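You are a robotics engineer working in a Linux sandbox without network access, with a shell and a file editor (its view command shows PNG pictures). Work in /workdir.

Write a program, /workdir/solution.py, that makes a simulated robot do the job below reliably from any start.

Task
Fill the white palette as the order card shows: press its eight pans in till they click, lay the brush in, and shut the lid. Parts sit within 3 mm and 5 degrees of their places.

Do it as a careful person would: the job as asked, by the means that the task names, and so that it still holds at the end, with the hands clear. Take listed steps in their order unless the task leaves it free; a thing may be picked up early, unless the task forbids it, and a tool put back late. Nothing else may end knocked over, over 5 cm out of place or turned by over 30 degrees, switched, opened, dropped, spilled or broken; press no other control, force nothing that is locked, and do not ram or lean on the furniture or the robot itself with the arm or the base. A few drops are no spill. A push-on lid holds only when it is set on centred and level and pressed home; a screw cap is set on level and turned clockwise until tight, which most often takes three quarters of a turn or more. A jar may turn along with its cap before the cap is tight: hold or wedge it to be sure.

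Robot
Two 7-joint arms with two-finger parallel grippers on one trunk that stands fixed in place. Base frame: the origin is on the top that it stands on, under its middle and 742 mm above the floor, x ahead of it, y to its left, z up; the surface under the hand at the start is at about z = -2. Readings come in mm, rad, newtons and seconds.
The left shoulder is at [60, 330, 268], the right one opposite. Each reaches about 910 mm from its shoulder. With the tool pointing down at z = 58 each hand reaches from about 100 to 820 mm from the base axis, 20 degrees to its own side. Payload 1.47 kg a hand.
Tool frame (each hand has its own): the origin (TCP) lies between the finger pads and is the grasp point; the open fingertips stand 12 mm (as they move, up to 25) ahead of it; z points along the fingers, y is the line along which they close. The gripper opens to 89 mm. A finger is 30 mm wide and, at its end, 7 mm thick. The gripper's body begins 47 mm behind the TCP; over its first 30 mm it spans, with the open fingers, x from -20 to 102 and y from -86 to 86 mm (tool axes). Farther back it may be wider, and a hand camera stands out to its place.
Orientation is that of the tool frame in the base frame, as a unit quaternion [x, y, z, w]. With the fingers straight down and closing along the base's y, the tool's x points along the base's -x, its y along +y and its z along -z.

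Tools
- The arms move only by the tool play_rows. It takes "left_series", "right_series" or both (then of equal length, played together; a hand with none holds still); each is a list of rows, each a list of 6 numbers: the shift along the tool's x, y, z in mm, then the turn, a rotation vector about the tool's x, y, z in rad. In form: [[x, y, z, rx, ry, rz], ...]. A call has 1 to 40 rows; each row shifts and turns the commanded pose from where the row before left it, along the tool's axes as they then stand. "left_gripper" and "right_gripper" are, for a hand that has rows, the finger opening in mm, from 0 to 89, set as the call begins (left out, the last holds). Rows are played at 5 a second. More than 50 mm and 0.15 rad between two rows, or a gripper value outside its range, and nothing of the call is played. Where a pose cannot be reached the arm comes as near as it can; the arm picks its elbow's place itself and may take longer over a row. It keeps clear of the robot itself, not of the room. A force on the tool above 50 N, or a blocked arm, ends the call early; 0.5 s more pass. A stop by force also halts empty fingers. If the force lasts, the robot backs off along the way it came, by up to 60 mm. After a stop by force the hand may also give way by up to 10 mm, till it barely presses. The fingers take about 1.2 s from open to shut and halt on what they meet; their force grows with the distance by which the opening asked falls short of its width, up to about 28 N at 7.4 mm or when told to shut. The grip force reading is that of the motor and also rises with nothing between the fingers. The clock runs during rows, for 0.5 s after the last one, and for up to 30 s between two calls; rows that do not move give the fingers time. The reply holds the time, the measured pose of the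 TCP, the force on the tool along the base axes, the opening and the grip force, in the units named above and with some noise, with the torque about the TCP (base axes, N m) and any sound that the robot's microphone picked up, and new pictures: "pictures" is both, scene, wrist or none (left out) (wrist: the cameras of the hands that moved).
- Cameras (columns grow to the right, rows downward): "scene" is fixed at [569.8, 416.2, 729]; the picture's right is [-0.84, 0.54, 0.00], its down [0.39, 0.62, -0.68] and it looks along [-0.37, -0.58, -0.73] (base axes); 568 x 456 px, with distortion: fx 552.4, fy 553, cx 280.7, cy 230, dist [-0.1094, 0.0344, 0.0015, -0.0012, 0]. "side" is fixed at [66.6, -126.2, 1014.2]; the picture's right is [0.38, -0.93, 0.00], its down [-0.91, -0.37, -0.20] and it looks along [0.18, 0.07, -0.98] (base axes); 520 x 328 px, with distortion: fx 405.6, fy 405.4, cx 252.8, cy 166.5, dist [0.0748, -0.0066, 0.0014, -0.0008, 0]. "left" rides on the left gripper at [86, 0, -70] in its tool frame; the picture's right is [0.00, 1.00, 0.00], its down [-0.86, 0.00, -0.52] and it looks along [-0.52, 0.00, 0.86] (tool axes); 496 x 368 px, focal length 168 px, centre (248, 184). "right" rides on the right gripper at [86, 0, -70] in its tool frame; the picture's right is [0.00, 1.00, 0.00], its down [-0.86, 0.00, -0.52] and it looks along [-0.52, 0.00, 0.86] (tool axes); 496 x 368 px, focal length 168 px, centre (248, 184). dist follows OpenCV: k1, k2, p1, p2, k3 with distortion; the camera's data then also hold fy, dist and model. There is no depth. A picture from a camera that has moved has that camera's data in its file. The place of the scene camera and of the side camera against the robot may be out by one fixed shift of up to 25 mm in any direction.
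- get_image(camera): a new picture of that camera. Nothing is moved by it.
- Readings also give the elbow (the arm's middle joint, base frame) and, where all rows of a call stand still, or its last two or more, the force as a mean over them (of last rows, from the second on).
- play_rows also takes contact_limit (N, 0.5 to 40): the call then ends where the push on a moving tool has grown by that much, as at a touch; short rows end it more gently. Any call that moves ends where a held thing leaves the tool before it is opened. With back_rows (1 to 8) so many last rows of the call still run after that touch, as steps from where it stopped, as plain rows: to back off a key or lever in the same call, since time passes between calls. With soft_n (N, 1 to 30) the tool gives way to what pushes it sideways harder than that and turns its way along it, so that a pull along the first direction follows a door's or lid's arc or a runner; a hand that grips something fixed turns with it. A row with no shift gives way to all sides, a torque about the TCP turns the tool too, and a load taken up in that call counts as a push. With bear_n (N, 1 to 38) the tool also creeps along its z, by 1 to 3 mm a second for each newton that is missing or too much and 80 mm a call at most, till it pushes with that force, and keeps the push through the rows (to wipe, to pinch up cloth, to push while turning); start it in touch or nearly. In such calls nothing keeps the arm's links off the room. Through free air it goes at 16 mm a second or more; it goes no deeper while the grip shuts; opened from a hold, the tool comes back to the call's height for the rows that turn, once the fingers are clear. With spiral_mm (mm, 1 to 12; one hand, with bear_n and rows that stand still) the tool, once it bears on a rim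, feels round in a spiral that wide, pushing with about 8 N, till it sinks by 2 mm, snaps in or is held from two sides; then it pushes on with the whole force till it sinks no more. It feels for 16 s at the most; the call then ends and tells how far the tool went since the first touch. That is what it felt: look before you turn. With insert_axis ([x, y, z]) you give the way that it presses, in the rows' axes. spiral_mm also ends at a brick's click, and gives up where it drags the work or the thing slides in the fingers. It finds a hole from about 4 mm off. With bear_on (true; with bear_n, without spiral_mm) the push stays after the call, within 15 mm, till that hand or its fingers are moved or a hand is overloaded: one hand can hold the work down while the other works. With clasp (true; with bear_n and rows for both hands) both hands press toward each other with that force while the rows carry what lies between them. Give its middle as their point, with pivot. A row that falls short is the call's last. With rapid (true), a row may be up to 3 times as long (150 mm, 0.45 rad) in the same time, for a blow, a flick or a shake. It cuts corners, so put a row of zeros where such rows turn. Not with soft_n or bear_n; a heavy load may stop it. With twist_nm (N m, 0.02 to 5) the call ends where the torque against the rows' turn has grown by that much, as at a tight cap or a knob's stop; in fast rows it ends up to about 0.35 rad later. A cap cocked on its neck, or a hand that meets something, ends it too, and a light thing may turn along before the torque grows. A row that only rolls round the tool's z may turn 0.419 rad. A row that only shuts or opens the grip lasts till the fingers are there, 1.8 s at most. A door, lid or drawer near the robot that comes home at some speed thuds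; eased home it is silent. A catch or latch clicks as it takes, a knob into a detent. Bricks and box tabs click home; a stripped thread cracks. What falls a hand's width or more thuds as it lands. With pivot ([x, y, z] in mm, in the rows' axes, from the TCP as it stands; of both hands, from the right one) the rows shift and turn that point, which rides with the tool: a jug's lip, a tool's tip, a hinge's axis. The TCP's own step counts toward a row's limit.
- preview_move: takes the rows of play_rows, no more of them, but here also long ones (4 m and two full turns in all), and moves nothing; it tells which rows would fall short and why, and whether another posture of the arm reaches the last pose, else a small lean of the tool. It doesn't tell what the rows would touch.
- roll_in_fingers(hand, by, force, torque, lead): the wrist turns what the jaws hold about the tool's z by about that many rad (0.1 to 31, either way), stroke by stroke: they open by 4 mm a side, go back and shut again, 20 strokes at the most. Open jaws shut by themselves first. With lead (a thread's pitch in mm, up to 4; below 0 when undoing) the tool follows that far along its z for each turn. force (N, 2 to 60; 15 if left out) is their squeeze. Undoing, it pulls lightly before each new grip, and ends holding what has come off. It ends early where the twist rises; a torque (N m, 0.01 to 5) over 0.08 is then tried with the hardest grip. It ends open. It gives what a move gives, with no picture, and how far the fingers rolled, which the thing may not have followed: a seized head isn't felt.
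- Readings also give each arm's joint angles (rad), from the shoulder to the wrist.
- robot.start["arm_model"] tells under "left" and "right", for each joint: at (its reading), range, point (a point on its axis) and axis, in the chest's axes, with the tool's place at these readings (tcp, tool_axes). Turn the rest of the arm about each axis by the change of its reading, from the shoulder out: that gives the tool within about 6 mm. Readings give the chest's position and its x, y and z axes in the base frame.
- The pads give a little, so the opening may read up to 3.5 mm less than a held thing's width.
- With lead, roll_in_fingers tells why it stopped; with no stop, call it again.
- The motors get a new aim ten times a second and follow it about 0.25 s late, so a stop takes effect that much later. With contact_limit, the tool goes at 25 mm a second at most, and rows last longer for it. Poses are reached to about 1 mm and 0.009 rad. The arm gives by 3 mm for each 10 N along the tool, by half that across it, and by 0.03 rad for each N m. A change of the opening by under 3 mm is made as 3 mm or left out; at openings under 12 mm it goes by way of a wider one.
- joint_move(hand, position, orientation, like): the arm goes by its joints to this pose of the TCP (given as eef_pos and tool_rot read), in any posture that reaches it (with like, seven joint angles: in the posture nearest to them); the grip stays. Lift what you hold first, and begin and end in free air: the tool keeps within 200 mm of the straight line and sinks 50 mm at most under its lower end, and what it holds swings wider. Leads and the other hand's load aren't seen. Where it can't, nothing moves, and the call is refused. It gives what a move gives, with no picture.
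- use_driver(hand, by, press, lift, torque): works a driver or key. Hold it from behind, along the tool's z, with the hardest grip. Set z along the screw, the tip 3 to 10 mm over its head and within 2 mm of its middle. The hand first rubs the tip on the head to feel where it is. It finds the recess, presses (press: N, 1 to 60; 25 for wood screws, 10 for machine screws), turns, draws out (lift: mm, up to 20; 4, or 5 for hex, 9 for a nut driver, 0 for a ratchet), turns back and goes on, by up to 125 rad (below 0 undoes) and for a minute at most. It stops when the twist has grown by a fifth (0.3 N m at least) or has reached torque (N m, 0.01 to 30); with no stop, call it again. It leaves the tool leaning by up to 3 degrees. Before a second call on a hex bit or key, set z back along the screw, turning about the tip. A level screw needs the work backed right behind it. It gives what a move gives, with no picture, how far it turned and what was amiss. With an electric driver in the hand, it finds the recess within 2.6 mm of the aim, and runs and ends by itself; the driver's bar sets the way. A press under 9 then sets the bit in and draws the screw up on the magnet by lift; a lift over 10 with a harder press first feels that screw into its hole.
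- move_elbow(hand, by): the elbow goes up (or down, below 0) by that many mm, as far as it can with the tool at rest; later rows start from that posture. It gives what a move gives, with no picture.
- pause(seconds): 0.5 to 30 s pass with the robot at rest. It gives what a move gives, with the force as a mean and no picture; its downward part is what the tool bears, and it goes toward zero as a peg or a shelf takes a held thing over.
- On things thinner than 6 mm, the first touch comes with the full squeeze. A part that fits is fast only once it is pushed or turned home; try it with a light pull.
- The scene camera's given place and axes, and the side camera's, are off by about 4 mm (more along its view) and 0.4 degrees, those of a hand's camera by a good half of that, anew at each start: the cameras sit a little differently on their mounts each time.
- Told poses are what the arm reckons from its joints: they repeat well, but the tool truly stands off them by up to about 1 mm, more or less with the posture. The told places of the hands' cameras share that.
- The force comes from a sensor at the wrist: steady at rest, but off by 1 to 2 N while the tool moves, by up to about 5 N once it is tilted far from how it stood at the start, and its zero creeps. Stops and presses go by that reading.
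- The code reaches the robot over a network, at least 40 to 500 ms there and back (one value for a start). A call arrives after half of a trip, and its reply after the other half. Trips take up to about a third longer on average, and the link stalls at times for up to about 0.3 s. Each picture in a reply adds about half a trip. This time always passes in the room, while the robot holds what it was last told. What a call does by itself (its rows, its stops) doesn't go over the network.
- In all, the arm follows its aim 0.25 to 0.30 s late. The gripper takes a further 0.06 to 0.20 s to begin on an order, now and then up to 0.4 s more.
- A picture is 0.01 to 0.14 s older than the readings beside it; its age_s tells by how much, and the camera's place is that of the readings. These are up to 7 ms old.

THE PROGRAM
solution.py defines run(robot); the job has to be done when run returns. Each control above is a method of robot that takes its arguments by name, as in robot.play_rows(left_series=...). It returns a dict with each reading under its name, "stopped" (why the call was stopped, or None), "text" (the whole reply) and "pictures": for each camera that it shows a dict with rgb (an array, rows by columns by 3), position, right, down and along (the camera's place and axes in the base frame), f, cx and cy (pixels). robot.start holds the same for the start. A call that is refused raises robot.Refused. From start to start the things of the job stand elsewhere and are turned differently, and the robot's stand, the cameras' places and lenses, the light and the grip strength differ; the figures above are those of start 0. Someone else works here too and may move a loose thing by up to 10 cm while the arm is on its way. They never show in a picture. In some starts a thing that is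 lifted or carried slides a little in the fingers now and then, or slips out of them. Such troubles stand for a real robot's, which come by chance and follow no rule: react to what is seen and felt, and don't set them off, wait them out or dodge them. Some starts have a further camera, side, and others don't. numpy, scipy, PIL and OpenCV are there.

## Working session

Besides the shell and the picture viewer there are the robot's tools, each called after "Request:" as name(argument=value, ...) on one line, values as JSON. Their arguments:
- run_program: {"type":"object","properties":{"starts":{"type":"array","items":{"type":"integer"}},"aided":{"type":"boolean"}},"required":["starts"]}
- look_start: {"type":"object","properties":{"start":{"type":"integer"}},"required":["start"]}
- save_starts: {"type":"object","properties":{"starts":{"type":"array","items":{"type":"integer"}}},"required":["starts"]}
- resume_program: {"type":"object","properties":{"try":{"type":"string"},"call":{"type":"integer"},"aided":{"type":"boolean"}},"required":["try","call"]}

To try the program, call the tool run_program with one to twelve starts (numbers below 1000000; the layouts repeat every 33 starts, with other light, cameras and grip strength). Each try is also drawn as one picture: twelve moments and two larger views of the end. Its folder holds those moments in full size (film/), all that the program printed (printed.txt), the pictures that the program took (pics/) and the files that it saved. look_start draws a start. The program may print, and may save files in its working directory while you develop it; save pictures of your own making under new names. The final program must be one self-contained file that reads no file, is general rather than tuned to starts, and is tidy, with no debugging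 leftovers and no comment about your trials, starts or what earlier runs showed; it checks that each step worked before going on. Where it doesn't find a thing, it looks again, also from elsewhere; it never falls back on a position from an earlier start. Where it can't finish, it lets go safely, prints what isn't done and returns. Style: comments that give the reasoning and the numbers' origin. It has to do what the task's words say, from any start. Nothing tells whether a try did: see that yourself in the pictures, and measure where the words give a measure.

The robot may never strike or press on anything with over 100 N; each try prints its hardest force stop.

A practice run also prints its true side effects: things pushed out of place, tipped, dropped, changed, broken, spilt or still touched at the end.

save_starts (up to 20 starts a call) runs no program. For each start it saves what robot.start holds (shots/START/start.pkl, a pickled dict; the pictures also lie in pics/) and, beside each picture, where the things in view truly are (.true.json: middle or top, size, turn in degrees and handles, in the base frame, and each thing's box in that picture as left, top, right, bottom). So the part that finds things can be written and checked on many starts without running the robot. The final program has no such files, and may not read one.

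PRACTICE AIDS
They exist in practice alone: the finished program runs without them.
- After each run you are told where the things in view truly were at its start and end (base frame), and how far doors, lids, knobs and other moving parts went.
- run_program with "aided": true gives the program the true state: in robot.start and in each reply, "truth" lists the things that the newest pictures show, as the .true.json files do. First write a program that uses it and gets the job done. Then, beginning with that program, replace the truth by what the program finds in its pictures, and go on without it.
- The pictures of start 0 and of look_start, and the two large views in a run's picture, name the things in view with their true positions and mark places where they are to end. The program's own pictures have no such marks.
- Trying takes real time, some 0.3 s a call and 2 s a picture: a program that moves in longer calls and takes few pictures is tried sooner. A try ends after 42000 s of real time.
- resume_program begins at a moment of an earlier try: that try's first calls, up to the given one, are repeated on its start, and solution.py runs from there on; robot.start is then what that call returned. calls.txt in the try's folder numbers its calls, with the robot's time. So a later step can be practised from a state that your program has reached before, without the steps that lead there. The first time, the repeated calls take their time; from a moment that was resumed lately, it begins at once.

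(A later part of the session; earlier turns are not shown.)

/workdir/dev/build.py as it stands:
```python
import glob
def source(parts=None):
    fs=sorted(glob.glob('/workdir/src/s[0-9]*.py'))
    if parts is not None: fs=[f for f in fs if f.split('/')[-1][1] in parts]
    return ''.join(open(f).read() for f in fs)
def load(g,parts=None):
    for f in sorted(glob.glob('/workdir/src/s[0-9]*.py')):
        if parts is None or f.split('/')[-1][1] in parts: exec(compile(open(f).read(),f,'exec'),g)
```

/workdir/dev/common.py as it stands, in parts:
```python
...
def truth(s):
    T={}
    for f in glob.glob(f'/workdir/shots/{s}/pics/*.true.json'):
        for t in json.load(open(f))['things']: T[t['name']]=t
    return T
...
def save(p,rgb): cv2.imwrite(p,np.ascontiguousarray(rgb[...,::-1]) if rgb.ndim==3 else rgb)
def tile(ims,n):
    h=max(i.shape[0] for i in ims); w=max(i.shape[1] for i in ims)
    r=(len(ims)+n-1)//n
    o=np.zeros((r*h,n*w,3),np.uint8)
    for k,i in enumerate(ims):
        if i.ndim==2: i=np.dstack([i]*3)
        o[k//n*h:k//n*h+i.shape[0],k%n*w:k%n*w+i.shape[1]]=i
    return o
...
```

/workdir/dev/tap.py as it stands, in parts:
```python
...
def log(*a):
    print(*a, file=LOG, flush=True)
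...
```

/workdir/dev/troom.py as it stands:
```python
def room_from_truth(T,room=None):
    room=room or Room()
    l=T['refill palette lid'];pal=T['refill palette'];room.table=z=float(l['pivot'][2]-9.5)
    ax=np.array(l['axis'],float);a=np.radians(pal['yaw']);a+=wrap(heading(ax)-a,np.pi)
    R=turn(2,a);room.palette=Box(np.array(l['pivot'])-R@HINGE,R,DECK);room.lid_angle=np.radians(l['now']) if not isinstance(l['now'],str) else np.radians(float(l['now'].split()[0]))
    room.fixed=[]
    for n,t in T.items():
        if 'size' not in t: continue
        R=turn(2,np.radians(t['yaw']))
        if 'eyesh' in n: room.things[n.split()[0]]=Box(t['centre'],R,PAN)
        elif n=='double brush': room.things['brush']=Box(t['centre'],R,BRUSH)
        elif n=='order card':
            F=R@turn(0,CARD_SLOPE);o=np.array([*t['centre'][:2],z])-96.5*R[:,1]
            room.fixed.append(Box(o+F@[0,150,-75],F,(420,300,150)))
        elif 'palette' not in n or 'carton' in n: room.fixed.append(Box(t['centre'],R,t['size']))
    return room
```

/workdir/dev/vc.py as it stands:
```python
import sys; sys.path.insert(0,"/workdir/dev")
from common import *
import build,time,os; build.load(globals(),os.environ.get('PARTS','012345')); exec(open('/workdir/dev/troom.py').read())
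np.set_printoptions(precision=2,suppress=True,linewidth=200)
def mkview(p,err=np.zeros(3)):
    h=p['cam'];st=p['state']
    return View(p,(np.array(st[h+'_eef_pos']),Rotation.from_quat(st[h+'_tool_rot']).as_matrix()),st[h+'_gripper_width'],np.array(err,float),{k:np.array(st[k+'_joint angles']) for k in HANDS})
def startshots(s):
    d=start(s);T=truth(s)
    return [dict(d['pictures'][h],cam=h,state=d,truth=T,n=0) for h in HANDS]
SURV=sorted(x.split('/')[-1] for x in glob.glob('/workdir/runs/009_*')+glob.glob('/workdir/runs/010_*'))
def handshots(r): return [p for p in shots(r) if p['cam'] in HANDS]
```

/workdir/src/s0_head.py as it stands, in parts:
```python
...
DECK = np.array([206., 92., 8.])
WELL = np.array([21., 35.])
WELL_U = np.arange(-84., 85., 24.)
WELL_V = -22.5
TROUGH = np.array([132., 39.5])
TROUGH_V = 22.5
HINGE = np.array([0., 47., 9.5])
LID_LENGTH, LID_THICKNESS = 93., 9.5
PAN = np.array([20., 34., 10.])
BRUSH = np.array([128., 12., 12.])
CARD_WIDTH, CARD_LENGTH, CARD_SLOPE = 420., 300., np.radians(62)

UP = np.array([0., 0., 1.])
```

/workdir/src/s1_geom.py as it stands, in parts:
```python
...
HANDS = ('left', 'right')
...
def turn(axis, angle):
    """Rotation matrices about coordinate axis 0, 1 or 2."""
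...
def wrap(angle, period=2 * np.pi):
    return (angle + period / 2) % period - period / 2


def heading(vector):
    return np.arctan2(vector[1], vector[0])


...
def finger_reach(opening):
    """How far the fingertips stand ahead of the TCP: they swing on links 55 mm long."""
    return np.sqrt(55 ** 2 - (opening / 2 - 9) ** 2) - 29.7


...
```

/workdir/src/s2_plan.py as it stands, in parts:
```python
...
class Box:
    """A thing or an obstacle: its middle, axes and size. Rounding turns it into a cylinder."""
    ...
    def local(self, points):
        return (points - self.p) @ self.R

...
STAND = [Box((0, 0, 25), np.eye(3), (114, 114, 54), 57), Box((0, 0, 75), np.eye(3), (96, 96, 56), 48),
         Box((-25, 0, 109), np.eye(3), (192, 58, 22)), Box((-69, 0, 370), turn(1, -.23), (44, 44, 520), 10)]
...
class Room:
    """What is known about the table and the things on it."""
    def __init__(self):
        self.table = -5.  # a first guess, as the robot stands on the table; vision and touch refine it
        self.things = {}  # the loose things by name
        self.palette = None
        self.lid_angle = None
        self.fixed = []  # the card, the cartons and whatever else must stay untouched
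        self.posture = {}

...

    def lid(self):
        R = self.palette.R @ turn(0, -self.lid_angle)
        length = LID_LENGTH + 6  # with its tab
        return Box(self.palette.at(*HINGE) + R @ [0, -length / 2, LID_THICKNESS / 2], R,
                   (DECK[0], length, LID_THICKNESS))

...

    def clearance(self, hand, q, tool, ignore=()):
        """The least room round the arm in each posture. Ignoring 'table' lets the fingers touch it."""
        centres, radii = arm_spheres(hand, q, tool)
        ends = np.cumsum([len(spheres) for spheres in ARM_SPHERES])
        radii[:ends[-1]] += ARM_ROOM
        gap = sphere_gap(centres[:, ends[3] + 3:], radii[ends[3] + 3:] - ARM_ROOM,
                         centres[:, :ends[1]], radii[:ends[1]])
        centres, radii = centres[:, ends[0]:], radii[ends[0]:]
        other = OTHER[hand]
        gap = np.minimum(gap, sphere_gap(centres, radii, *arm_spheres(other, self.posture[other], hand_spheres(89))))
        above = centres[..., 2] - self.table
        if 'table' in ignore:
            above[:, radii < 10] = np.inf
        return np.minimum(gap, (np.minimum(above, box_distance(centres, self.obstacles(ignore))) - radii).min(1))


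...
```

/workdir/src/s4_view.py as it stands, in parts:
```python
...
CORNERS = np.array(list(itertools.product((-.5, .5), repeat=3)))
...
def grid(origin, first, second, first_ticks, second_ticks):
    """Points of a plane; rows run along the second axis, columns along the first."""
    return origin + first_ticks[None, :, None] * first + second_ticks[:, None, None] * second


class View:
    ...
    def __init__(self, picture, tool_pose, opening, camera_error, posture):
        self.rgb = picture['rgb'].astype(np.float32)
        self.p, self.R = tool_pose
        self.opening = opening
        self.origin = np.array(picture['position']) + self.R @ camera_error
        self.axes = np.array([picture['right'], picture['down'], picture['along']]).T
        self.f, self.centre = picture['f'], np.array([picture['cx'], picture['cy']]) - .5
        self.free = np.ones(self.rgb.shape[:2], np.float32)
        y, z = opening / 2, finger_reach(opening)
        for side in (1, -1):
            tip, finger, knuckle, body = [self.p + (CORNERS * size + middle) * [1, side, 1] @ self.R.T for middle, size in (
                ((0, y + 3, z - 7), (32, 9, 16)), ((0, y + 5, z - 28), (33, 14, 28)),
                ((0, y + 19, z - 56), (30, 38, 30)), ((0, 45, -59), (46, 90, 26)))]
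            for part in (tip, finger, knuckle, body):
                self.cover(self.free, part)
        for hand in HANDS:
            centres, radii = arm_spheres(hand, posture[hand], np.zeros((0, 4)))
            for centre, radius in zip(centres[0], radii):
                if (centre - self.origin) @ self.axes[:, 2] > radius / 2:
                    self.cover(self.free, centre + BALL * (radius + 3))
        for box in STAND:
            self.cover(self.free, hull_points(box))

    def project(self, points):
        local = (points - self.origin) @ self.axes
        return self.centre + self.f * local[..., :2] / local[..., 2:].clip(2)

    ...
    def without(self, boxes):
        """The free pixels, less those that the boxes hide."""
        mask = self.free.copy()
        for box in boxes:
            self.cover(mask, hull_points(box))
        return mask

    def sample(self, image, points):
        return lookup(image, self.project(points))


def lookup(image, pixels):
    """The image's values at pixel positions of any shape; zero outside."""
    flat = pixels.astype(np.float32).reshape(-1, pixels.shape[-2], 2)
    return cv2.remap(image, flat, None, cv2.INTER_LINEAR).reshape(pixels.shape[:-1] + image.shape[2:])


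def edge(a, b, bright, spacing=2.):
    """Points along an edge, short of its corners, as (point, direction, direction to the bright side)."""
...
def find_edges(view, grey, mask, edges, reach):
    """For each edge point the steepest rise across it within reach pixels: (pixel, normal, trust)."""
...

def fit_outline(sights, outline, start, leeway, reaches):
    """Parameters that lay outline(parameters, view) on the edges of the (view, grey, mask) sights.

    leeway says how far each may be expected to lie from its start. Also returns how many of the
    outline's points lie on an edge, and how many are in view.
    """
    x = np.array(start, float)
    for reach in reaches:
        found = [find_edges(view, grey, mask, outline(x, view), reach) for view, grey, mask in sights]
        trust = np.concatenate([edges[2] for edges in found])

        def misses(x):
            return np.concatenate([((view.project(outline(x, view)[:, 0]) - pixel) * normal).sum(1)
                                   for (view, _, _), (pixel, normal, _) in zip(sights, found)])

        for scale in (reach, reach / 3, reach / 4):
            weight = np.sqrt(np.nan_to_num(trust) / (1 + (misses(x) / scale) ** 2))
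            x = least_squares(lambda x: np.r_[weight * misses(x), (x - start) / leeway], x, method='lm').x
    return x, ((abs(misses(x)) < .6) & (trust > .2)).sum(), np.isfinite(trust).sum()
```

View /workdir/tmp/a.png

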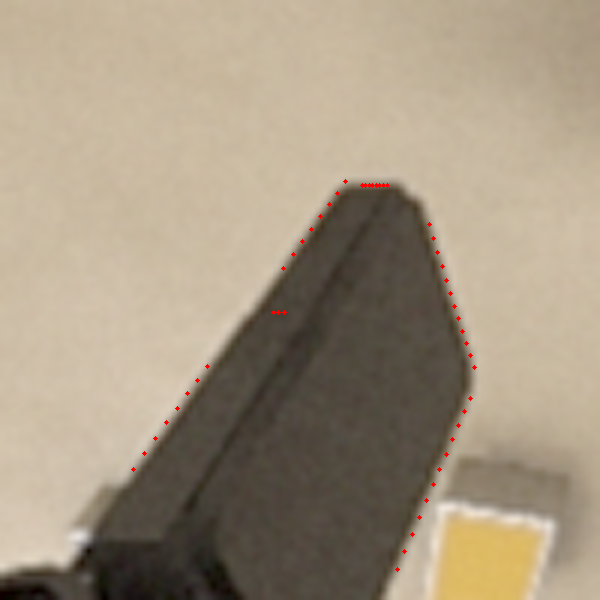

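```bash
cd /workdir/src && cat >> s4_view.py <<'E'


def camera_error(view):
    """How far the camera sits off its told place (tool axes), from the dark fingers' outline.

    Also returns the share of that outline that was found.
    """
    y, z = view.opening / 2, finger_reach(view.opening)
    finger = np.concatenate([edge((-14, y + .2, z - 1.4), (12, y + .2, z - 1.4), (0, 0, 1)),
                             edge((-14.1, y + .2, z - 26), (-14.1, y + .2, z - 2), (-1, 0, 0)),
                             edge((16.2, y + .5, z - 2.5), (16.2, y + 7.5, z - 2.5), (0, 0, 1), .8),
                             edge((16.2, y + 7, z - 17), (16.2, y + 7, z - 2), (0, 1, 0)),
                             edge((12, y + 11.1, z - 33), (12, y + 11.1, z - 19), (0, 1, 0))])
    edges = np.concatenate([finger, finger * [1, -1, 1]]) @ view.R.T
    edges[:, 0] += view.p
    grey = view.rgb.mean(2)
    everywhere = np.ones_like(grey)
    normal = find_edges(view, grey, everywhere, edges, 1)[1]
    trials = np.array(list(itertools.product(np.arange(-9, 9.1, 1.5), repeat=3)))
    pixels = view.project(edges[:, 0] - (trials @ view.R.T)[:, None])
    shade = np.log(grey + 20)
    contrast = (lookup(shade, pixels + 2 * normal) - lookup(shade, pixels - 2 * normal)).mean(1)
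    error, found, count = fit_outline([(view, grey, everywhere)], lambda x, _: edges - np.outer([1, 0, 0], view.R @ x),
                                      trials[contrast.argmax()], 30, (3, 1.5))
    return error, found / count
E
cat >> ../dev/vc.py <<'E'
def views(r):
    S=handshots(r);err={}
    for h in HANDS:
        E=[camera_error(mkview(p)) for p in S if p['cam']==h and p['state'][h+'_gripper_width']>40][:6];E=[e for e,s in E if s>.6]
        if E: err[h]=np.median(E,0)
    return S,[mkview(p,err[p['cam']]) for p in S]
E
cat > /tmp/a.py <<'E'
exec(open('/workdir/dev/vc.py').read())
def rect(u,v,su,sv,sg,n):
    L=[]
    for a,b,br in(((-1,-1),(1,-1),(0,-1)),((-1,1),(1,1),(0,1)),((-1,-1),(-1,1),(-1,0)),((1,-1),(1,1),(1,0))):
        A=np.array([u+a[0]*su/2,v+a[1]*sv/2,8]);B=np.array([u+b[0]*su/2,v+b[1]*sv/2,8]);L.append(edge(A,B,(br[0]*sg,br[1]*sg,0),np.linalg.norm(B-A)/(n+.5)))
    return L
def model(G):
    L=[];g=[]
    for u in WELL_U: L+=rect(u,G[2],G[0],G[1],1,6);g+=[0,1,2,3]
    L+=rect(0,G[5],G[3],G[4],1,14);g+=[4,5,6,7];L+=rect(0,0,G[6],92,-1,24);g+=[8,9,10,11]
    return np.concatenate(L),np.concatenate([[k]*len(e) for k,e in zip(g,L)])
G=np.array([21,35,-22.5,132,39.5,22.5,206]);E,g=model(G)
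names='wF wB wL wR tF tB tL tR dF dB dL dR'.split()
for r,idx in(('004_start0',range(7)),('005_start0',(0,4,12))):
  S,V=views(r);room=room_from_truth(truth(0))
  for i in idx:
    v=V[i];grey=v.rgb[...,2].copy();pal=room.palette
    cam=pal.local(v.origin);d=cam-E[:,0];wall=(d*E[:,2]).sum(1)/d[:,2]*4
    def out(x,v,sel=slice(None)):
        R=pal.R@Rotation.from_rotvec(x[3:]/100).as_matrix();W=E[sel]@R.T;W[:,0]+=pal.p+x[:3];return W
    sel=(wall<.4)&(g!=9)
    x,a,b=fit_outline([(v,grey,v.free)],lambda x,v:out(x,v,sel),np.zeros(6),np.array([30,30,30,.3,.3,30]),(4,2,1.5))
    f,n,t=find_edges(v,grey,v.free,out(x,v),2);W=out(x,v);res=((f-v.project(W[:,0]))*n).sum(1)/((v.project(W[:,0]+W[:,2])-v.project(W[:,0]))*n).sum(1)
    print(cam.round(0),x,a,b,' '.join('%s%s%.2f'%(names[k],'*' if c else ' ',np.median(res[m])) for k in range(12) for c in(0,1) if (m:=(g==k)&(t>.3)&((wall>=.4)==c)).sum()>2))
E
python3 /tmp/a.py
```

```text
[ -3. -82. 258.] [-1.13  0.67 -3.5   0.   -0.02  0.31] 166 180 wF*-1.17 wB -0.27 wL -0.23 wL*-1.15 wR -0.32 wR*-1.60 tF*-1.13 tB 1.11 tL 0.18 tR -0.04 dF 0.27 dB*-2.89 dL*-2.10 dR*-1.69
[ -3. -52. 137.] [-0.8  -0.01 -2.03  0.02 -0.21  0.3 ] 128 222 wF -0.22 wB -0.85 wL 0.36 wL*-0.23 wR -0.35 tF*-0.53 tB 1.41 tL -0.08 tR 0.22 dF -0.14 dB*-2.26 dR*-1.36
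[ -4. -72. 112.] [-0.18  0.23 -0.26 -0.05 -0.07  0.53] 126 149 wF*-0.28 wB -0.13 wL -0.12 wL*-0.21 wR -0.12 wR*-0.58 tF*-0.12 tB 0.04 tL 0.44 tR 0.32 dF 0.09 dB*-0.59 dL*-0.66 dR*-0.98
[  -3. -102.  107.] [-0.02 -0.04 -0.06 -0.06 -0.06  0.61] 108 120 wF*-0.04 wB -0.31 wL -0.18 wL*-0.26 wR -0.05 wR*-0.44 tF*0.14 tB 0.21 tL 0.34 tR 0.26 dF 0.12 dB*-0.48 dL*-0.51 dR*-0.90
[  46. -101.  109.] [ 0.42 -0.25 -0.8  -0.01 -0.03  0.72] 121 138 wF*0.04 wB -0.15 wL -0.17 wR -0.24 wR*-0.57 tF*-0.40 tB 0.09 tL 0.47 tR 0.10 dF 0.12 dB*-0.88 dL*-0.96 dR*-0.91
[-82. -17. 108.] [ 0.2   0.29 -0.53  0.06 -0.04  0.56] 112 163 wF -0.35 wB -0.31 wL 0.02 wL*-0.44 wR 0.00 tF*0.03 tB 0.53 tL*0.02 dF*-0.11 dB*-0.81 dL*-0.64 dR*-1.06
[-153.  -16.  108.] [-0.5   0.23 -1.09  0.   -0.15  0.42] 166 179 wF -0.26 wB -0.29 wL*-1.22 wR 0.04 tF*0.06 tB 1.07 tL*-0.01 tR 0.49 dF*-0.40 dB*-1.35 dL -0.05 dR*-1.85
[-25. -93. 123.] [ 0.13 -0.57 -0.89  0.03 -0.03  0.08] 104 122 wF*-0.03 wB -0.12 wL -0.06 wL*-0.22 wR -0.22 tF*0.14 tB 0.12 tR 0.13 dF 0.12 dB*-0.35 dR*-0.61
[-167.  -19.  110.] [-0.66  0.36 -1.1  -0.02 -0.03  0.41] 137 147 wF -0.28 wB -0.24 wL*-1.52 wR 0.05 tF*0.03 tB 0.90 tL*-0.26 tR 1.42 dF*-0.43 dB*-1.31 dL -0.05
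[-117.  -18.  110.] [ 1.38  0.   -0.16 -0.01  0.09 -0.18] 108 151 wF -0.26 wB -0.47 wL*-1.03 wR 0.21 tB 0.04 tL*-0.51 dF*-0.34 dB*-0.41 dL -0.08 dR*-2.03
```

```bash
sed -i 's|wall=(d\*E|wall=-(d*E|; s|grey=v.rgb\[...,2\].copy()|grey=255*(v.rgb[...,2]/255)**GAM|; s|G=np.array(\[21,35,-22.5,132,|G=np.array([21,35,-22.5,133,|; 1i import sys;GAM=float(sys.argv[1])' /tmp/a.py; python3 /tmp/a.py 1; echo; python3 /tmp/a.py 2.2
```

```text
[ -3. -82. 258.] [-0.9   0.36  1.13 -0.02  0.02  0.47] 160 164 wF -0.11 wB*-2.01 wL -0.42 wL*-1.44 wR -0.48 wR*-0.91 tF 0.57 tB*-1.38 tL*-1.62 tR*-1.57 dF*-0.69 dB -0.19 dL 0.00 dR 0.07
[ -3. -52. 137.] [ 0.19  0.23  0.78 -0.08 -0.16  0.36] 168 182 wF -0.09 wB*-1.64 wL -0.07 wL*-0.73 wR -0.27 wR*-0.46 tF 0.56 tB*-0.46 tL*-0.58 tR*-0.74 dF -0.11 dB -0.38 dL 0.06 dR -0.04
[ -4. -72. 112.] [-0.04  0.28  0.54 -0.08 -0.29  0.41] 143 157 wF -0.03 wB*-0.61 wL -0.01 wL*-0.65 wR -0.18 wR*-0.48 tF 0.56 tB*-0.83 tL*-0.60 tR*-0.66 dF*-0.10 dB 0.31 dL 0.05 dR -0.09
[  -3. -102.  107.] [ 0.01  0.36  0.58 -0.07 -0.22  0.57] 122 126 wF -0.02 wB*-0.54 wL 0.06 wL*-0.60 wR -0.14 wR*-0.51 tF 0.41 tB*-0.43 tL*-0.55 tR*-0.73 dF*0.21 dB -0.00 dL 0.04 dR -0.11
[  46. -101.  109.] [ 0.11  0.37  0.16 -0.09 -0.19  0.44] 128 130 wF -0.03 wB*-0.49 wL -0.16 wL*-0.81 wR -0.08 wR*-1.09 tF -0.01 tB*-0.49 tL*-0.66 tR*-0.96 dF*0.18 dB -0.22 dL -0.01 dR -0.06
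[-82. -17. 108.] [0.56 0.23 0.61 0.03 0.13 0.3 ] 107 129 wF*-0.68 wB*-0.58 wL -0.07 wL*-0.55 wR -0.49 wR*-0.65 tF 0.42 tB*-0.33 tL -0.56 dF 0.06 dB -0.02 dL -0.02 dR 0.38
[-153.  -16.  108.] [ 0.29  0.42  0.29 -0.06 -0.04  0.39] 100 100 wF*-0.70 wB*-0.30 wL -0.03 wR*-1.28 tF 0.22 tB*0.37 tL -0.02 tR*-2.15 dF 0.09 dB -0.48 dL*0.01 dR 0.31
[-25. -93. 123.] [ 0.15 -0.23 -0.4  -0.12 -0.07  0.23] 99 107 wF -0.05 wB*-0.18 wL -0.05 wL*-0.49 wR -0.61 wR*-0.39 tF 0.24 tB*-0.10 tR*-0.68 dF*0.18 dB 0.00 dR -0.04
[-167.  -19.  110.] [ 0.5   0.49  0.63  0.02 -0.    0.41] 65 71 wF*-0.66 wB*-0.42 wL 0.07 wR*-2.00 tF 0.47 tB*-0.13 tL -0.27 tR*-1.82 dF 0.11 dB -0.22 dL*-0.02
[-117.  -18.  110.] [ 0.91  0.18  0.49  0.    0.   -0.11] 76 92 wF*-0.61 wB*-0.38 wL 0.06 wR*-1.04 tB*-0.05 tL -0.24 dF 0.07 dB -0.24 dL*-0.61 dR -0.03

[ -3. -82. 258.] [-0.93  0.55  0.49 -0.02  0.01  0.46] 164 164 wF -0.10 wB*-0.89 wL -0.12 wL*-0.69 wR -0.12 wR*-0.28 tF 0.80 tB*-0.42 tL*-1.03 tR*-0.74 dF*-0.28 dB -0.38 dL -0.04 dR -0.05
[ -3. -52. 137.] [ 0.2   0.35  0.54 -0.04 -0.2   0.35] 178 182 wF 0.00 wB*-0.08 wL 0.06 wL*-0.37 wR -0.02 wR*0.03 tF 0.50 tB*0.16 tL*-0.34 tR*-0.33 dF 0.06 dB -0.29 dL 0.00 dR -0.16
[ -4. -72. 112.] [-0.06  0.47  0.36 -0.06 -0.27  0.41] 157 157 wF -0.02 wB*-0.08 wL 0.12 wL*-0.41 wR 0.02 wR*-0.06 tF 0.47 tB*-0.10 tL*-0.40 tR*-0.24 dF*0.22 dB 0.06 dL -0.02 dR -0.19
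[  -3. -102.  107.] [-0.01  0.58  0.42 -0.06 -0.22  0.58] 126 126 wF -0.03 wB*0.14 wL 0.18 wL*-0.33 wR 0.05 wR*0.37 tF 0.46 tB*0.31 tL*-0.42 tR*-0.29 dF*0.61 dB -0.28 dL -0.02 dR -0.14
[  46. -101.  109.] [ 0.04  0.51 -0.02 -0.08 -0.11  0.42] 131 131 wF 0.00 wB*0.02 wL 0.06 wL*-0.33 wR 0.04 wR*-0.11 tF 0.08 tB*0.10 tL*-0.37 tR*-0.59 dF*0.48 dB -0.29 dL -0.07 dR -0.07
[-82. -17. 108.] [0.55 0.28 0.33 0.03 0.01 0.29] 111 128 wF*-0.20 wB*-0.17 wL -0.01 wL*-0.32 wR -0.20 wR*-0.07 tF 0.50 tB*0.06 tL -0.41 dF 0.10 dB -0.09 dL -0.01 dR 0.08
[-153.  -16.  108.] [ 0.42  0.42  0.16 -0.03 -0.03  0.34] 101 101 wF*-0.29 wB*0.04 wL -0.06 wR*-0.66 tF 0.43 tB*0.60 tL -0.22 tR*-0.67 dF 0.15 dB -0.27 dL*0.24 dR 0.54
[-25. -93. 123.] [ 0.34  0.04 -0.34 -0.12 -0.06  0.19] 107 108 wF -0.06 wB*0.24 wL -0.03 wL*-0.50 wR -0.18 wR*0.13 tF 0.24 tB*0.19 tR*-0.19 dF*0.46 dB -0.16 dR -0.08
[-167.  -19.  110.] [0.54 0.47 0.48 0.03 0.01 0.41] 68 74 wF*-0.23 wB*-0.03 wL 0.03 wR*-0.96 tF 0.62 tB*0.16 tL -0.25 tR*-0.61 dF 0.12 dB -0.03 dL*0.20 dR -0.01
[-117.  -18.  110.] [ 1.34  0.15  0.55  0.03  0.01 -0.2 ] 70 92 wF*-0.19 wB*-0.07 wL 0.16 wR*-0.32 tB*-0.01 tL -0.49 dF 0.13 dB 0.11 dL*0.16 dR -0.04
```

```bash
cd /workdir/src && python3 - <<'E'
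s=open('s0_head.py').read()
s=s.replace("TROUGH = np.array([132., 39.5])\nTROUGH_V = 22.5","TROUGH = np.array([132.4, 40.])\nTROUGH_V = 22.3")
s=s.replace("BRUSH = np.array([128., 12., 12.])","BRUSH = np.array([128., 12., 12.])\nHANDLE = np.array([70., 12.])\nBRUSH_STAND = np.array([70., 36., 15.])")
s=s.replace("\nUP =","SWATCH = np.array([36., 64.])\nSWATCH_U, SWATCH_V = 44.5 * np.arange(-3.5, 4), 132.  # on the card's face, from the middle of its foot\n\nUP =")
open('s0_head.py','w').write(s)
s=open('s4_view.py').read()
a=s.index("def fit_outline");b=s.index("def camera_error")
s=s[:a]+'''def fit_outline(sights, outline, start, leeway, reaches):
    """Parameters that lay outline(parameters, view) on the edges of the (view, grey, mask) sights.

    leeway says how far each may be expected to lie from its start. Also returns how many of the
    outline's points lie on an edge, and how many are in view.
    """
    # One more unknown: by how many pixels glare makes the bright side look larger.
    start, leeway = np.r_[start, 0], np.r_[leeway * np.ones(len(start)), .5]
    x = start
    for reach in reaches:
        found = [find_edges(view, grey, mask, outline(x[:-1], view), reach) for view, grey, mask in sights]
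        trust = np.concatenate([edges[2] for edges in found])

        def misses(x):
            return np.concatenate([((view.project(outline(x[:-1], view)[:, 0]) - pixel) * normal).sum(1)
                                   for (view, _, _), (pixel, normal, _) in zip(sights, found)]) - x[-1]

        for scale in (reach, reach / 3, reach / 4):
            weight = np.sqrt(np.nan_to_num(trust) / (1 + (misses(x) / scale) ** 2))
            x = least_squares(lambda x: np.r_[weight * misses(x), (x - start) / leeway], x, method='lm').x
    return x[:-1], ((abs(misses(x)) < .6) & (trust > .2)).sum(), np.isfinite(trust).sum()


'''+s[b:]
s=s.replace("((0, y + 19, z - 56), (30, 38, 30))","((0, y + 17, z - 56), (26, 36, 28))")
s=s.replace("        self.opening = opening\n","        self.opening = opening\n        self.table_colour = self.labels = None\n")
s=s.replace('''    flat = pixels.astype(np.float32).reshape(-1, pixels.shape[-2], 2)
    return cv2.remap(image, flat, None, cv2.INTER_LINEAR).reshape(pixels.shape[:-1] + image.shape[2:])''','''    flat = pixels.astype(np.float32).reshape(-1, pixels.shape[-2], 2)
    parts = [cv2.remap(image, flat[i:i + 30000], None, cv2.INTER_LINEAR) for i in range(0, len(flat), 30000)]
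    return np.concatenate(parts).reshape(pixels.shape[:-1] + image.shape[2:])''')
open('s4_view.py','w').write(s)
s=open('s2_plan.py').read()
a=s.index("    def lid(self)");b=s.index("    def clearance")
s=s[:a]+'''    def lid(self, angle=None):
        R = self.palette.R @ turn(0, -(self.lid_angle if angle is None else angle))
        length = LID_LENGTH + 6  # with its tab
        return Box(self.palette.at(*HINGE) + R @ [0, -length / 2, LID_THICKNESS / 2], R,
                   (DECK[0], length, LID_THICKNESS))

    def deck(self, height=16.):
        """The palette's base; by default as high as the pans and the brush stand in it."""
        return Box(self.palette.at(0, 0, height / 2), self.palette.R, (*DECK[:2], height))

    def seat(self, well, bottom=4.):
        """A pan in its well, with its bottom that high above the table."""
        return Box(self.palette.at(WELL_U[well], WELL_V, bottom + PAN[2] / 2), self.palette.R, PAN)

    def obstacles(self, ignore=()):
        named = dict(self.things)
        if self.palette is not None:
            named.update(deck=self.deck(), lid=self.lid())
        return STAND + self.fixed + [box for name, box in named.items() if name not in ignore]

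'''+s[b:]
s=s.replace("        self.lid_angle = None\n","        self.lid_angle = None\n        self.filled = set()  # the wells with a pan in them\n")
open('s2_plan.py','w').write(s)
E
cat > s5_scene.py <<'E'


# =============================================================================================
# Vision: finding the things
# =============================================================================================
# Colours as multiples of the table's red, green and blue in the same picture, which cancels a
# camera's cast and exposure, each with the least and most that shade and gleam scale it by.
PAN_COLOURS = {'white': (1.36, 1.51, 1.75, .5, 1.4), 'pink': (1.38, .92, 1.32, .5, 1.4),
               'gold': (1.22, 1.08, .52, .5, 1.4), 'orange': (1.31, .73, .41, .5, 1.4),
               'teal': (.29, .91, 1.03, .5, 1.4), 'brown': (.63, .46, .41, .5, 1.4),
               'purple': (.72, .43, 1.17, .5, 1.4), 'black': (.32, .34, .42, .3, 1.7),
               'blue': (.35, .53, 1.47, .5, 1.4), 'green': (.85, 1.22, .43, .5, 1.4)}
COLOURS = {**PAN_COLOURS, 'handle': (1.24, 1.07, 1.27, .5, 1.4), 'carton': (.98, .76, .58, .35, 1.4),
           'table': (1., 1., 1., .35, 1.6)}


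def tone(colour):
    """Two measures of hue, and brightness, which counts less since shadows change it."""
    r, g, b = np.moveaxis(np.log(colour + .1), -1, 0)
    return np.stack([r - g, b - g, (r + g + b) / 9], -1)


def name_colours(colours, limit, names):
    """Index of the nearest of the named colours; limit is where the camera's values clip."""
    shades = [np.outer(np.geomspace(*COLOURS[name][3:], 8), COLOURS[name][:3]) for name in names]
    samples = tone(np.minimum(np.concatenate(shades), limit)).astype(np.float32)
    return (tone(colours).astype(np.float32) @ samples.T - (samples ** 2).sum(1) / 2).argmax(-1) // 8


def label(view, room):
    """Name the colour of each pixel, taking the table's from the area in front of the robot."""
    points = grid(room.table * UP, *np.eye(3)[:2], np.arange(0, 430, 6.), np.arange(-400, 580, 6.))
    points[..., 1] += np.clip(view.origin[1] + 300, None, 0)  # the table reaches as far as its things
    rgb = cv2.GaussianBlur(view.rgb, (0, 0), .6)
    bare = view.sample(view.without(room.obstacles()[len(STAND):]), points) > .99
    near = np.argsort(np.linalg.norm(points[bare] - view.origin, axis=1))[:6000]
    view.table_colour = np.median(view.sample(rgb, points)[bare][near] if len(near) > 100 else rgb[view.free > 0], 0)
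    view.labels = name_colours(rgb / view.table_colour, 255 / view.table_colour, COLOURS)


def lid_frame(room):
    """The black bars and the tab of the lid, whose glass hides nothing."""
    lid = room.lid()
    bars = [((side * 100, 3, 0), (12, 97, 15)) for side in (1, -1)]
    bars += [((0, 3 + side * 43, 0), (210, 12, 15)) for side in (1, -1)] + [((0, -47, 0), (36, 12, 15))]
    return [Box(lid.at(*middle), lid.R, size) for middle, size in bars]


class TopView:
    """Labelled views laid on a level plane, each counting by how sharply it sees a cell."""

    def __init__(self, views, z, low, high, step, hidden=()):
        self.views, self.z, self.low, self.step = views, z, np.array(low, float), step
        self.points = grid(z * UP, *np.eye(3)[:2], np.arange(low[0], high[0], step), np.arange(low[1], high[1], step))
        self.pixels, self.weights = [], []
        for view in views:
            depth = ((self.points - view.origin) @ view.axes[:, 2]).clip(30)
            pixels_per_mm2 = (view.f ** 2 * (view.origin[2] - z) / depth ** 3).astype(np.float32)
            self.pixels.append(view.project(self.points).astype(np.float32))
            # Under 0.04 pixels per square mm a pan's colour is lost in the blur.
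            self.weights.append(lookup(view.without(hidden), self.pixels[-1]) * (pixels_per_mm2 - .04).clip(0))
        self.seen = (sum(self.weights) > .005).astype(np.float32)

    def share(self, **parts):
        """How much each cell shows of the named colours, each with the given weight."""
        value = np.array([parts.get(name, 0) for name in COLOURS], np.float32)
        total = sum(weight * lookup(value[view.labels], pixels)
                    for view, pixels, weight in zip(self.views, self.pixels, self.weights))
        return self.seen * total / (sum(self.weights) + 1e-9)

    def blurred(self, share, size):
        return cv2.blur(share, (int(size / self.step) | 1,) * 2)

    def match(self, share, plus, minus, where, spacing, angles):
        """Where a pattern fits best, as (score, x, y, yaw): share high at plus, low at minus."""
        both = np.dstack([share, self.seen])

        def score(trials):
            R, total = turn(2, trials[:, 2])[:, :2, :2].astype(np.float32), 0
            for sign, points in ((1, plus), (-1, minus)):
                cells = (trials[:, None, :2] - self.low + points @ R.transpose(0, 2, 1)) / self.step
                value, seen = lookup(both, cells).mean(1).T
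                total = total + sign * 1.25 * value / (seen + .25)  # what is partly hidden scores less
            return total

        skip = max(int(spacing / self.step), 1)
        seeds = self.points[::skip, ::skip, :2][where[::skip, ::skip]]
        if not len(seeds):
            return 0., 0., 0., 0.
        trials = np.concatenate([np.c_[seeds, np.full(len(seeds), angle)] for angle in angles])
        best = trials[np.concatenate([score(part) for part in np.split(trials, len(angles))]).argmax()]
        around = np.array(list(itertools.product(np.linspace(-1, 1, 7), repeat=3)))
        for scale in (1, .5, .25, .25):
            trials = best + around * scale * [spacing, spacing, angles[1] - angles[0]]
            scores = score(trials)
            best = trials[scores > scores.max() - .005].mean(0)
        return scores.max(), *best


def patch(size, middle=(0, 0), spacing=3.):
    """Points that fill a rectangle."""
    ticks = [np.linspace(-side / 2, side / 2, int(side / spacing) + 1 + (side > 0)) for side in size[:2]]
    return np.array(list(itertools.product(*ticks))) + middle


def border(size, spacing=3.):
    points = patch(size, spacing=spacing)
    return points[(abs(points) > np.array(size[:2]) / 2 - .01).any(1)]


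def find_thing(top, name):
    """A pan, the brush or its stand as (score, Box); the top view's plane is where its colour lies."""
    if name == 'brush':
        share, face, size, sink = top.share(handle=1, pink=.8), HANDLE - [0, 1], BRUSH, 0
    elif name == 'stand':
        share, face, size, sink = top.share(black=1), BRUSH_STAND[:2], BRUSH_STAND, 2
    else:
        # The powder leaves a metal rim of 1 mm.
        share, face, size, sink = top.share(**{name: 1}, handle=.8 * (name == 'pink')), PAN[:2] - 2, PAN, PAN[2] / 2
    where = (top.blurred(share, face.min()) > .35) & (top.blurred(share, 2 * face.max()) < .7)
    outside = np.r_[border(face + 3), border(face + 7)]
    score, x, y, yaw = top.match(share, patch(face - 2), outside, where, 4, np.radians(np.arange(0, 180, 12)))
    return score, Box((x, y, top.z - sink), turn(2, yaw), size)


def find_palette(top, filled):
    """The palette's rough place from its white deck with the black hollows, as (score, Box)."""
    white, black = top.share(white=1), top.share(black=1)
    light = [patch((24, 30), (side * 84, TROUGH_V), 8) for side in (1, -1)]
    light += [patch((196, 0), (0, v), 8) for v in (-43, -1.5)] + [patch((0, 30), (u, WELL_V), 8) for u in (-99, 99)]
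    dark = [patch(WELL - 8, (u, WELL_V), 10) for well, u in enumerate(WELL_U) if well not in filled]
    dark += [patch(TROUGH - 8, (0, TROUGH_V), 10)]
    where = np.minimum(top.blurred(white, 100), top.blurred(black, 100)) > .04
    score, x, y, yaw = top.match(white - black, np.concatenate(light), np.concatenate(dark), where, 6,
                                 np.radians(np.arange(0, 360, 5)))
    return score / 2, Box((x, y, top.z - DECK[2]), turn(2, yaw), DECK)


def rectangle(middle, size, bright):
    """The four edges of a rectangle on the deck, bright outside (1) or inside (-1)."""
    corner = [np.r_[middle + size * [a, b] / 2, DECK[2]] for a, b in ((-1, -1), (1, -1), (1, 1), (-1, 1))]
    outward = [(0, -1, 0), (1, 0, 0), (0, 1, 0), (-1, 0, 0)]
    return [edge(corner[i], corner[(i + 1) % 4], bright * np.array(outward[i]), 2 if i % 2 else 3) for i in range(4)]


def fit_palette(views, room, palette, hidden=(), reaches=(4, 2, 1.5), height_leeway=30.):
    """The palette's exact pose from the edges of its deck, or None if they aren't there."""
    hollows = rectangle((0, TROUGH_V), TROUGH, 1)
    del hollows[2]  # the hinge blurs the edges at the back
    for well, u in enumerate(WELL_U):
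        hollows += rectangle((u, WELL_V), WELL, 1) * (well not in room.filled)
    hollows, rim = np.concatenate(hollows), rectangle((0, 0), DECK[:2], -1)
    del rim[2]
    hidden = [*hidden] + [room.seat(well, 5) for well in room.filled]
    edges, sights = {}, []
    for view in views:
        # Where the camera sees much of a hollow's shaded wall, that edge seems shifted: leave it out.
        ray = palette.local(view.origin) - hollows[:, 0]
        edges[view] = np.concatenate([hollows[(ray * hollows[:, 2]).sum(1) > -.25 * ray[:, 2]], *rim])
        # White differs most from the table in blue; blur leaves edges in place only in linear light.
        sights.append((view, 255 * (view.rgb[..., 2] / 255) ** 2.2, view.without(hidden)))

    def pose(x):
        return palette.p + x[:3], palette.R @ turn(2, x[3] / 100)

    def outline(x, view):
        p, R = pose(x)
        return edges[view] @ R.T + np.outer([1, 0, 0], p)

    x, found, count = fit_outline(sights, outline, np.zeros(4), np.array([30, 30, height_leeway, 30]), reaches)
    return Box(*pose(x), DECK) if found > max(.55 * count, 30) else None


def find_lid_angle(views, room):
    """The angle at which the lid's black frame lies on dark lines in the views."""
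    bars = [edge((side * 100, -42, 0), (side * 100, 20, 0), (1, 0, 0)) for side in (1, -1)]
    bars = np.concatenate(bars + [edge((-100, -40, 0), (100, -40, 0), (0, 1, 0), 4)])
    angles = np.radians(np.arange(0, 137, 1.))
    lids = [room.lid(angle) for angle in angles]
    points = np.array([lid.p + bars[:, 0] @ lid.R.T for lid in lids])
    ahead = points + np.array([bars[:, 1] @ lid.R.T for lid in lids])
    score = count = 0
    for view in views:
        at = view.project(points)
        across = (view.project(ahead) - at)[..., ::-1] * [1, -1]
        depth = ((points - view.origin) @ view.axes[:, 2:]).clip(30)
        across *= (10 * view.f / depth + 1) / (np.linalg.norm(across, axis=2, keepdims=True) + 1e-9)
        lines = np.stack([at - across, at, at + across])
        left, middle, right = lookup(np.log(view.rgb.mean(2) + 20), lines)
        seen = lookup(view.free, lines).min(0) > .99
        score, count = score + (seen * (np.minimum(left, right) - middle).clip(0, .7)).sum(1), count + seen.sum(1)
    return angles[ndimage.gaussian_filter1d(score / (count + 40), 1.5).argmax()]


def card_at(distance, yaw, along=0.):
    """The card's face as a Box whose origin is the middle of its foot, with v up the slope."""
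    R = turn(2, yaw - np.pi / 2)
    return Box(R @ [along, distance, 0], R @ turn(0, CARD_SLOPE), (CARD_WIDTH, CARD_LENGTH, 0))


def find_card(views, table):
    """The order card, which leans across the table, from its row of swatches: (score, face)."""
    inked = np.concatenate([patch(SWATCH - 12, (u, SWATCH_V), 24) for u in SWATCH_U]
                           + [patch((230, 0), (0, v), 30) for v in (186, 222)])  # the brush's dark ground
    blank = np.concatenate([patch((0, 50), (u, SWATCH_V), 17) for u in np.r_[SWATCH_U - 22.2, 180]]
                           + [patch((330, 0), (0, v), 30) for v in (95, 171)]
                           + [patch((30, 30), (u, 204), 15) for u in (-150, 150)])
    pattern = np.c_[np.r_[inked, blank], np.zeros(len(inked) + len(blank))]
    images = [np.dstack([np.log(view.rgb.min(2) + 30) * view.free, view.free]) for view in views]

    def best_of(trials):
        R = turn(2, trials[:, 1] - np.pi / 2)
        local = pattern @ turn(0, CARD_SLOPE).T + np.c_[trials[:, [2, 0]], np.full(len(R), table)][:, None]
        points, scores = local @ R.transpose(0, 2, 1), 0
        for view, image in zip(views, images):
            values = view.sample(image, points)
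            (ink, ink_seen), (paper, paper_seen) = values[:, :len(inked)].mean(1).T, values[:, len(inked):].mean(1).T
            # Paper is evenly bright, unlike a mix of table, wall and things.
            mean = paper / (paper_seen + 1e-6)
            uneven = abs(values[:, len(inked):, 0] - mean[:, None] * values[:, len(inked):, 1]).mean(1)
            scores = scores + ((mean - ink / (ink_seen + 1e-6)) * ink_seen * paper_seen - 1.5 * uneven).clip(0)
        return scores.max(), *trials[scores.argmax()]

    places = np.array(list(itertools.product(np.arange(380., 640, 8), [0], np.arange(-500., 500, 7))))
    best = max(best_of(places + [0, yaw, 0]) for yaw in np.radians(np.arange(-27, 28, 3)))
    around = np.array(list(itertools.product(np.linspace(-1, 1, 9), repeat=3)))
    for scale in (1, 1, .4):
        best = best_of(best[1:] + around * scale * [10, .03, 16])
    face = card_at(*best[1:])
    face.p[2] = table
    return best[0], face


def read_card(views, face):
    """The colours of the swatches from left to right, or None if one is hidden in all views."""
    colours = []
    for u in SWATCH_U:
        swatch, paper = [face.p + np.c_[points, 0 * points[:, 0]] @ face.R.T for points in
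                         (patch(SWATCH - 18, (u, SWATCH_V)), patch((80, 110), (u, SWATCH_V - 15)))]
        seen, view = max(((view.sample(view.free, swatch).mean() / np.linalg.norm(view.origin - swatch[0]), view)
                          for view in views), key=lambda pair: pair[0])
        if not seen:
            return None
        # The face is lit otherwise than the table; its paper, as white as the white powder, tells how.
        white = np.percentile(view.sample(view.rgb, paper), 88, axis=0) / COLOURS['white'][:3]
        colours.append(np.median(view.sample(view.rgb, swatch)[view.sample(view.free, swatch) > 0], 0) / white)
    known = tone(np.array([colour[:3] for colour in PAN_COLOURS.values()]))
    chosen = linear_sum_assignment(((tone(np.array(colours))[:, None] - known) ** 2).sum(2))[1]
    return [list(PAN_COLOURS)[i] for i in chosen]


def find_cartons(views, table, low, high):
    """Boxes round whatever looks like cardboard both at its foot and 85 mm higher."""
    tops = [TopView(views, table + height, low, high, 5.) for height in (0, 85)]
    foot, top = [top.share(carton=1, gold=1, orange=1, brown=1) > .5 for top in tops]
    solid = ndimage.binary_closing(foot, iterations=4) & ndimage.binary_closing(top | (tops[1].seen == 0), iterations=4)
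    blobs, count = ndimage.label(ndimage.binary_opening(solid, iterations=4))
    cartons = []
    for blob in range(1, count + 1):
        middle, size, degrees = cv2.minAreaRect(tops[0].points[blobs == blob][:, :2].astype(np.float32))
        cartons.append(Box((*middle, table + 55), turn(2, np.radians(degrees)), (size[0] + 20, size[1] + 20, 116)))
    return cartons
E
cat > ../dev/t_survey.py <<'E'
exec(open('/workdir/dev/vc.py').read())
LOW,HIGH=(-70,-800),(560,720);ims=[]
for r in (sys.argv[1:] or SURV[2:]):
    t0=time.time();S,V=views(r);TR=room_from_truth(S[-1]['truth']);T=S[-1]['truth'];room=Room()
    V=[v for p,v in zip(S,V) if p['n']>0 and v.p[0]>50]
    for v in V: label(v,room)
    t1=time.time();sc,pal=find_palette(TopView(V,room.table+8,LOW,HIGH,3.),set());pal=fit_palette(V,room,pal)
    if pal is None: print(r,'no palette',sc);continue
    room.palette=pal;room.table=pal.p[2];room.lid_angle=find_lid_angle(V,room);t2=time.time()
    cs,face=find_card([v for v in V if v.R[0,2]>.3],room.table);t3=time.time();c=T['order card'];cR=turn(2,np.radians(c['yaw']))
    print(r,'pal %.2f'%sc,pal.p-TR.palette.p,'%.1f'%np.degrees(wrap(pal.yaw-TR.palette.yaw)),'lid %.0f'%np.degrees(room.lid_angle),'card %.2f'%cs,(face.p-(c['centre']-96.5*cR[:,1]))[:2].round(0),'%.0f'%(np.degrees(heading(face.R[:,0]))-c['yaw']),''.join(x[:2] for x in read_card(V,face)))
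    room.fixed=[Box(face.at(0,150,-75),face.R,(420,300,150))];room.fixed+=find_cartons(V,room.table,(250,-900),(720,900))
    top=TopView(V,room.table+9,LOW,HIGH,1.5,[room.deck(),*lid_frame(room),room.fixed[0]]);o=[]
    for n in [*PAN_COLOURS,'brush','stand']:
        s,b=find_thing(top,n);t=TR.things.get(n) or (Box(T['brush stand']['centre'],turn(2,np.radians(T['brush stand']['yaw'])),PAN) if 'brush stand' in T else b)
        o.append('%s %.2f %.0f/%.0f'%(n[:3],s,np.linalg.norm((b.p-t.p)[:2]),abs(np.degrees(wrap(b.yaw-t.yaw,np.pi)))));room.things[n]=b
    print('    ',' '.join(o),np.diff([t0,t1,t2,t3,time.time()]).round(1))
    im=sum(top.share(**{n:1})[...,None]*np.minimum(np.array(c[:3])*[174,151,118],255) for n,c in COLOURS.items()).astype(np.uint8)
    for B,col in((room.fixed[1:],(255,0,0)),(TR.fixed,(0,0,255))):
        for b in B: cv2.polylines(im,[((np.array([b.at(*(b.size*c))[:2] for c in CORNERS[[0,2,6,4]]])-LOW)/1.5).astype(np.int32)],True,col,2)
    ims.append(cv2.resize(im,None,fx=.6,fy=.6,interpolation=cv2.INTER_AREA))
save('/workdir/tmp/a.png',tile(ims,8))
E
rm -f ../tmp/a.png; python3 ../dev/t_survey.py
```

```text
010_start101 pal 0.89 [-0.47 -0.69  0.78] -0.1 lid 127 card 1.71 [-1.  2.] -1 whpigoortebrpubl
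     whi 0.76 1/1 pin 0.76 1/0 gol 0.71 1/6 ora 0.55 1/1 tea 0.81 0/1 bro 0.70 1/1 pur 0.50 1/4 bla 0.56 428/11 blu 0.66 2/3 gre 0.62 2/0 bru 0.72 0/0 sta 0.64 693/9 [0.6 2.1 2.3 1.8]
010_start104 no palette 0.3734486
010_start108 pal 0.75 [ 0.8  -2.08 -3.1 ] 0.4 lid 122 card 1.02 [-3. -2.] 1 whpigoortebrpubl
     whi 0.71 1/0 pin 0.51 3/10 gol 0.50 2/1 ora 0.60 2/3 tea 0.77 2/0 bro 0.78 2/1 pur 0.70 3/2 bla 0.60 3/1 blu 0.67 1/0 gre 0.73 3/1 bru 0.66 1/1 sta 0.67 436/8 [0.5 1.4 2.3 1.1]
010_start110 pal 0.84 [ 0.15 -0.53 -0.27] 0.1 lid 126 card 1.56 [ 1. -3.] 1 whpigoortebrpubl
     whi 0.74 1/2 pin 0.54 507/64 gol 0.50 3/2 ora 0.55 1/1 tea 0.67 1/2 bro 0.57 2/0 pur 0.72 1/2 bla 0.61 656/28 blu 0.62 1/1 gre 0.00 251/80 bru 0.63 3/2 sta 0.70 2/2 [0.5 1.3 2.2 1.1]
010_start115 pal 0.84 [-0.67  1.7  -0.  ] 0.1 lid 124 card 1.75 [-3.  3.] -1 whpigoortebrpubl
     whi 0.65 1/0 pin 0.77 0/1 gol 0.50 2/4 ora 0.69 0/1 tea 0.78 1/0 bro 0.63 3/1 pur 0.63 1/4 bla 0.75 0/0 blu 0.77 1/0 gre 0.71 0/0 bru 0.76 2/0 sta 0.64 312/7 [0.5 1.6 2.1 1.7]
010_start127 pal 0.55 [-1.06  0.79  1.18] -0.1 lid 127 card 1.60 [-2. -1.] 1 whpigoortebrpubl
     whi 0.63 1/7 pin 0.77 1/0 gol 0.34 1/2 ora 0.36 305/80 tea 0.74 1/1 bro 0.79 1/2 pur 0.64 1/0 bla 0.58 101/50 blu 0.73 1/0 gre 0.53 2/8 bru 0.79 1/1 sta 0.65 592/82 [0.6 1.9 2.1 1.1]
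010_start131 pal 0.72 [-0.24  0.55 -0.76] 0.2 lid 126 card 1.02 [0. 2.] -1 whpigoortebrpubl
     whi 0.61 1275/86 pin 0.71 0/2 gol 0.62 1093/18 ora 0.45 2/8 tea 0.74 1/1 bro 0.49 1/5 pur 0.70 1/1 bla 0.61 1/2 blu 0.73 2/2 gre 0.42 2/1 bru 0.77 0/0 sta 0.64 325/6 [0.6 2.3 2.2 1.4]
010_start152 pal 0.52 [ 0.58  0.39 -0.12] 0.1 lid 128 card 1.24 [-1. -1.] 0 whpigoortebrpubl
     whi 0.75 696/83 pin 0.50 3/18 gol 0.31 1/0 ora 0.60 1/1 tea 0.62 2/0 bro 0.75 1/0 pur 0.37 1/16 bla 0.57 86/64 blu 0.58 2/2 gre 0.65 0/1 bru 0.71 1/1 sta 0.65 426/7 [0.6 1.5 2.1 1.5]
```

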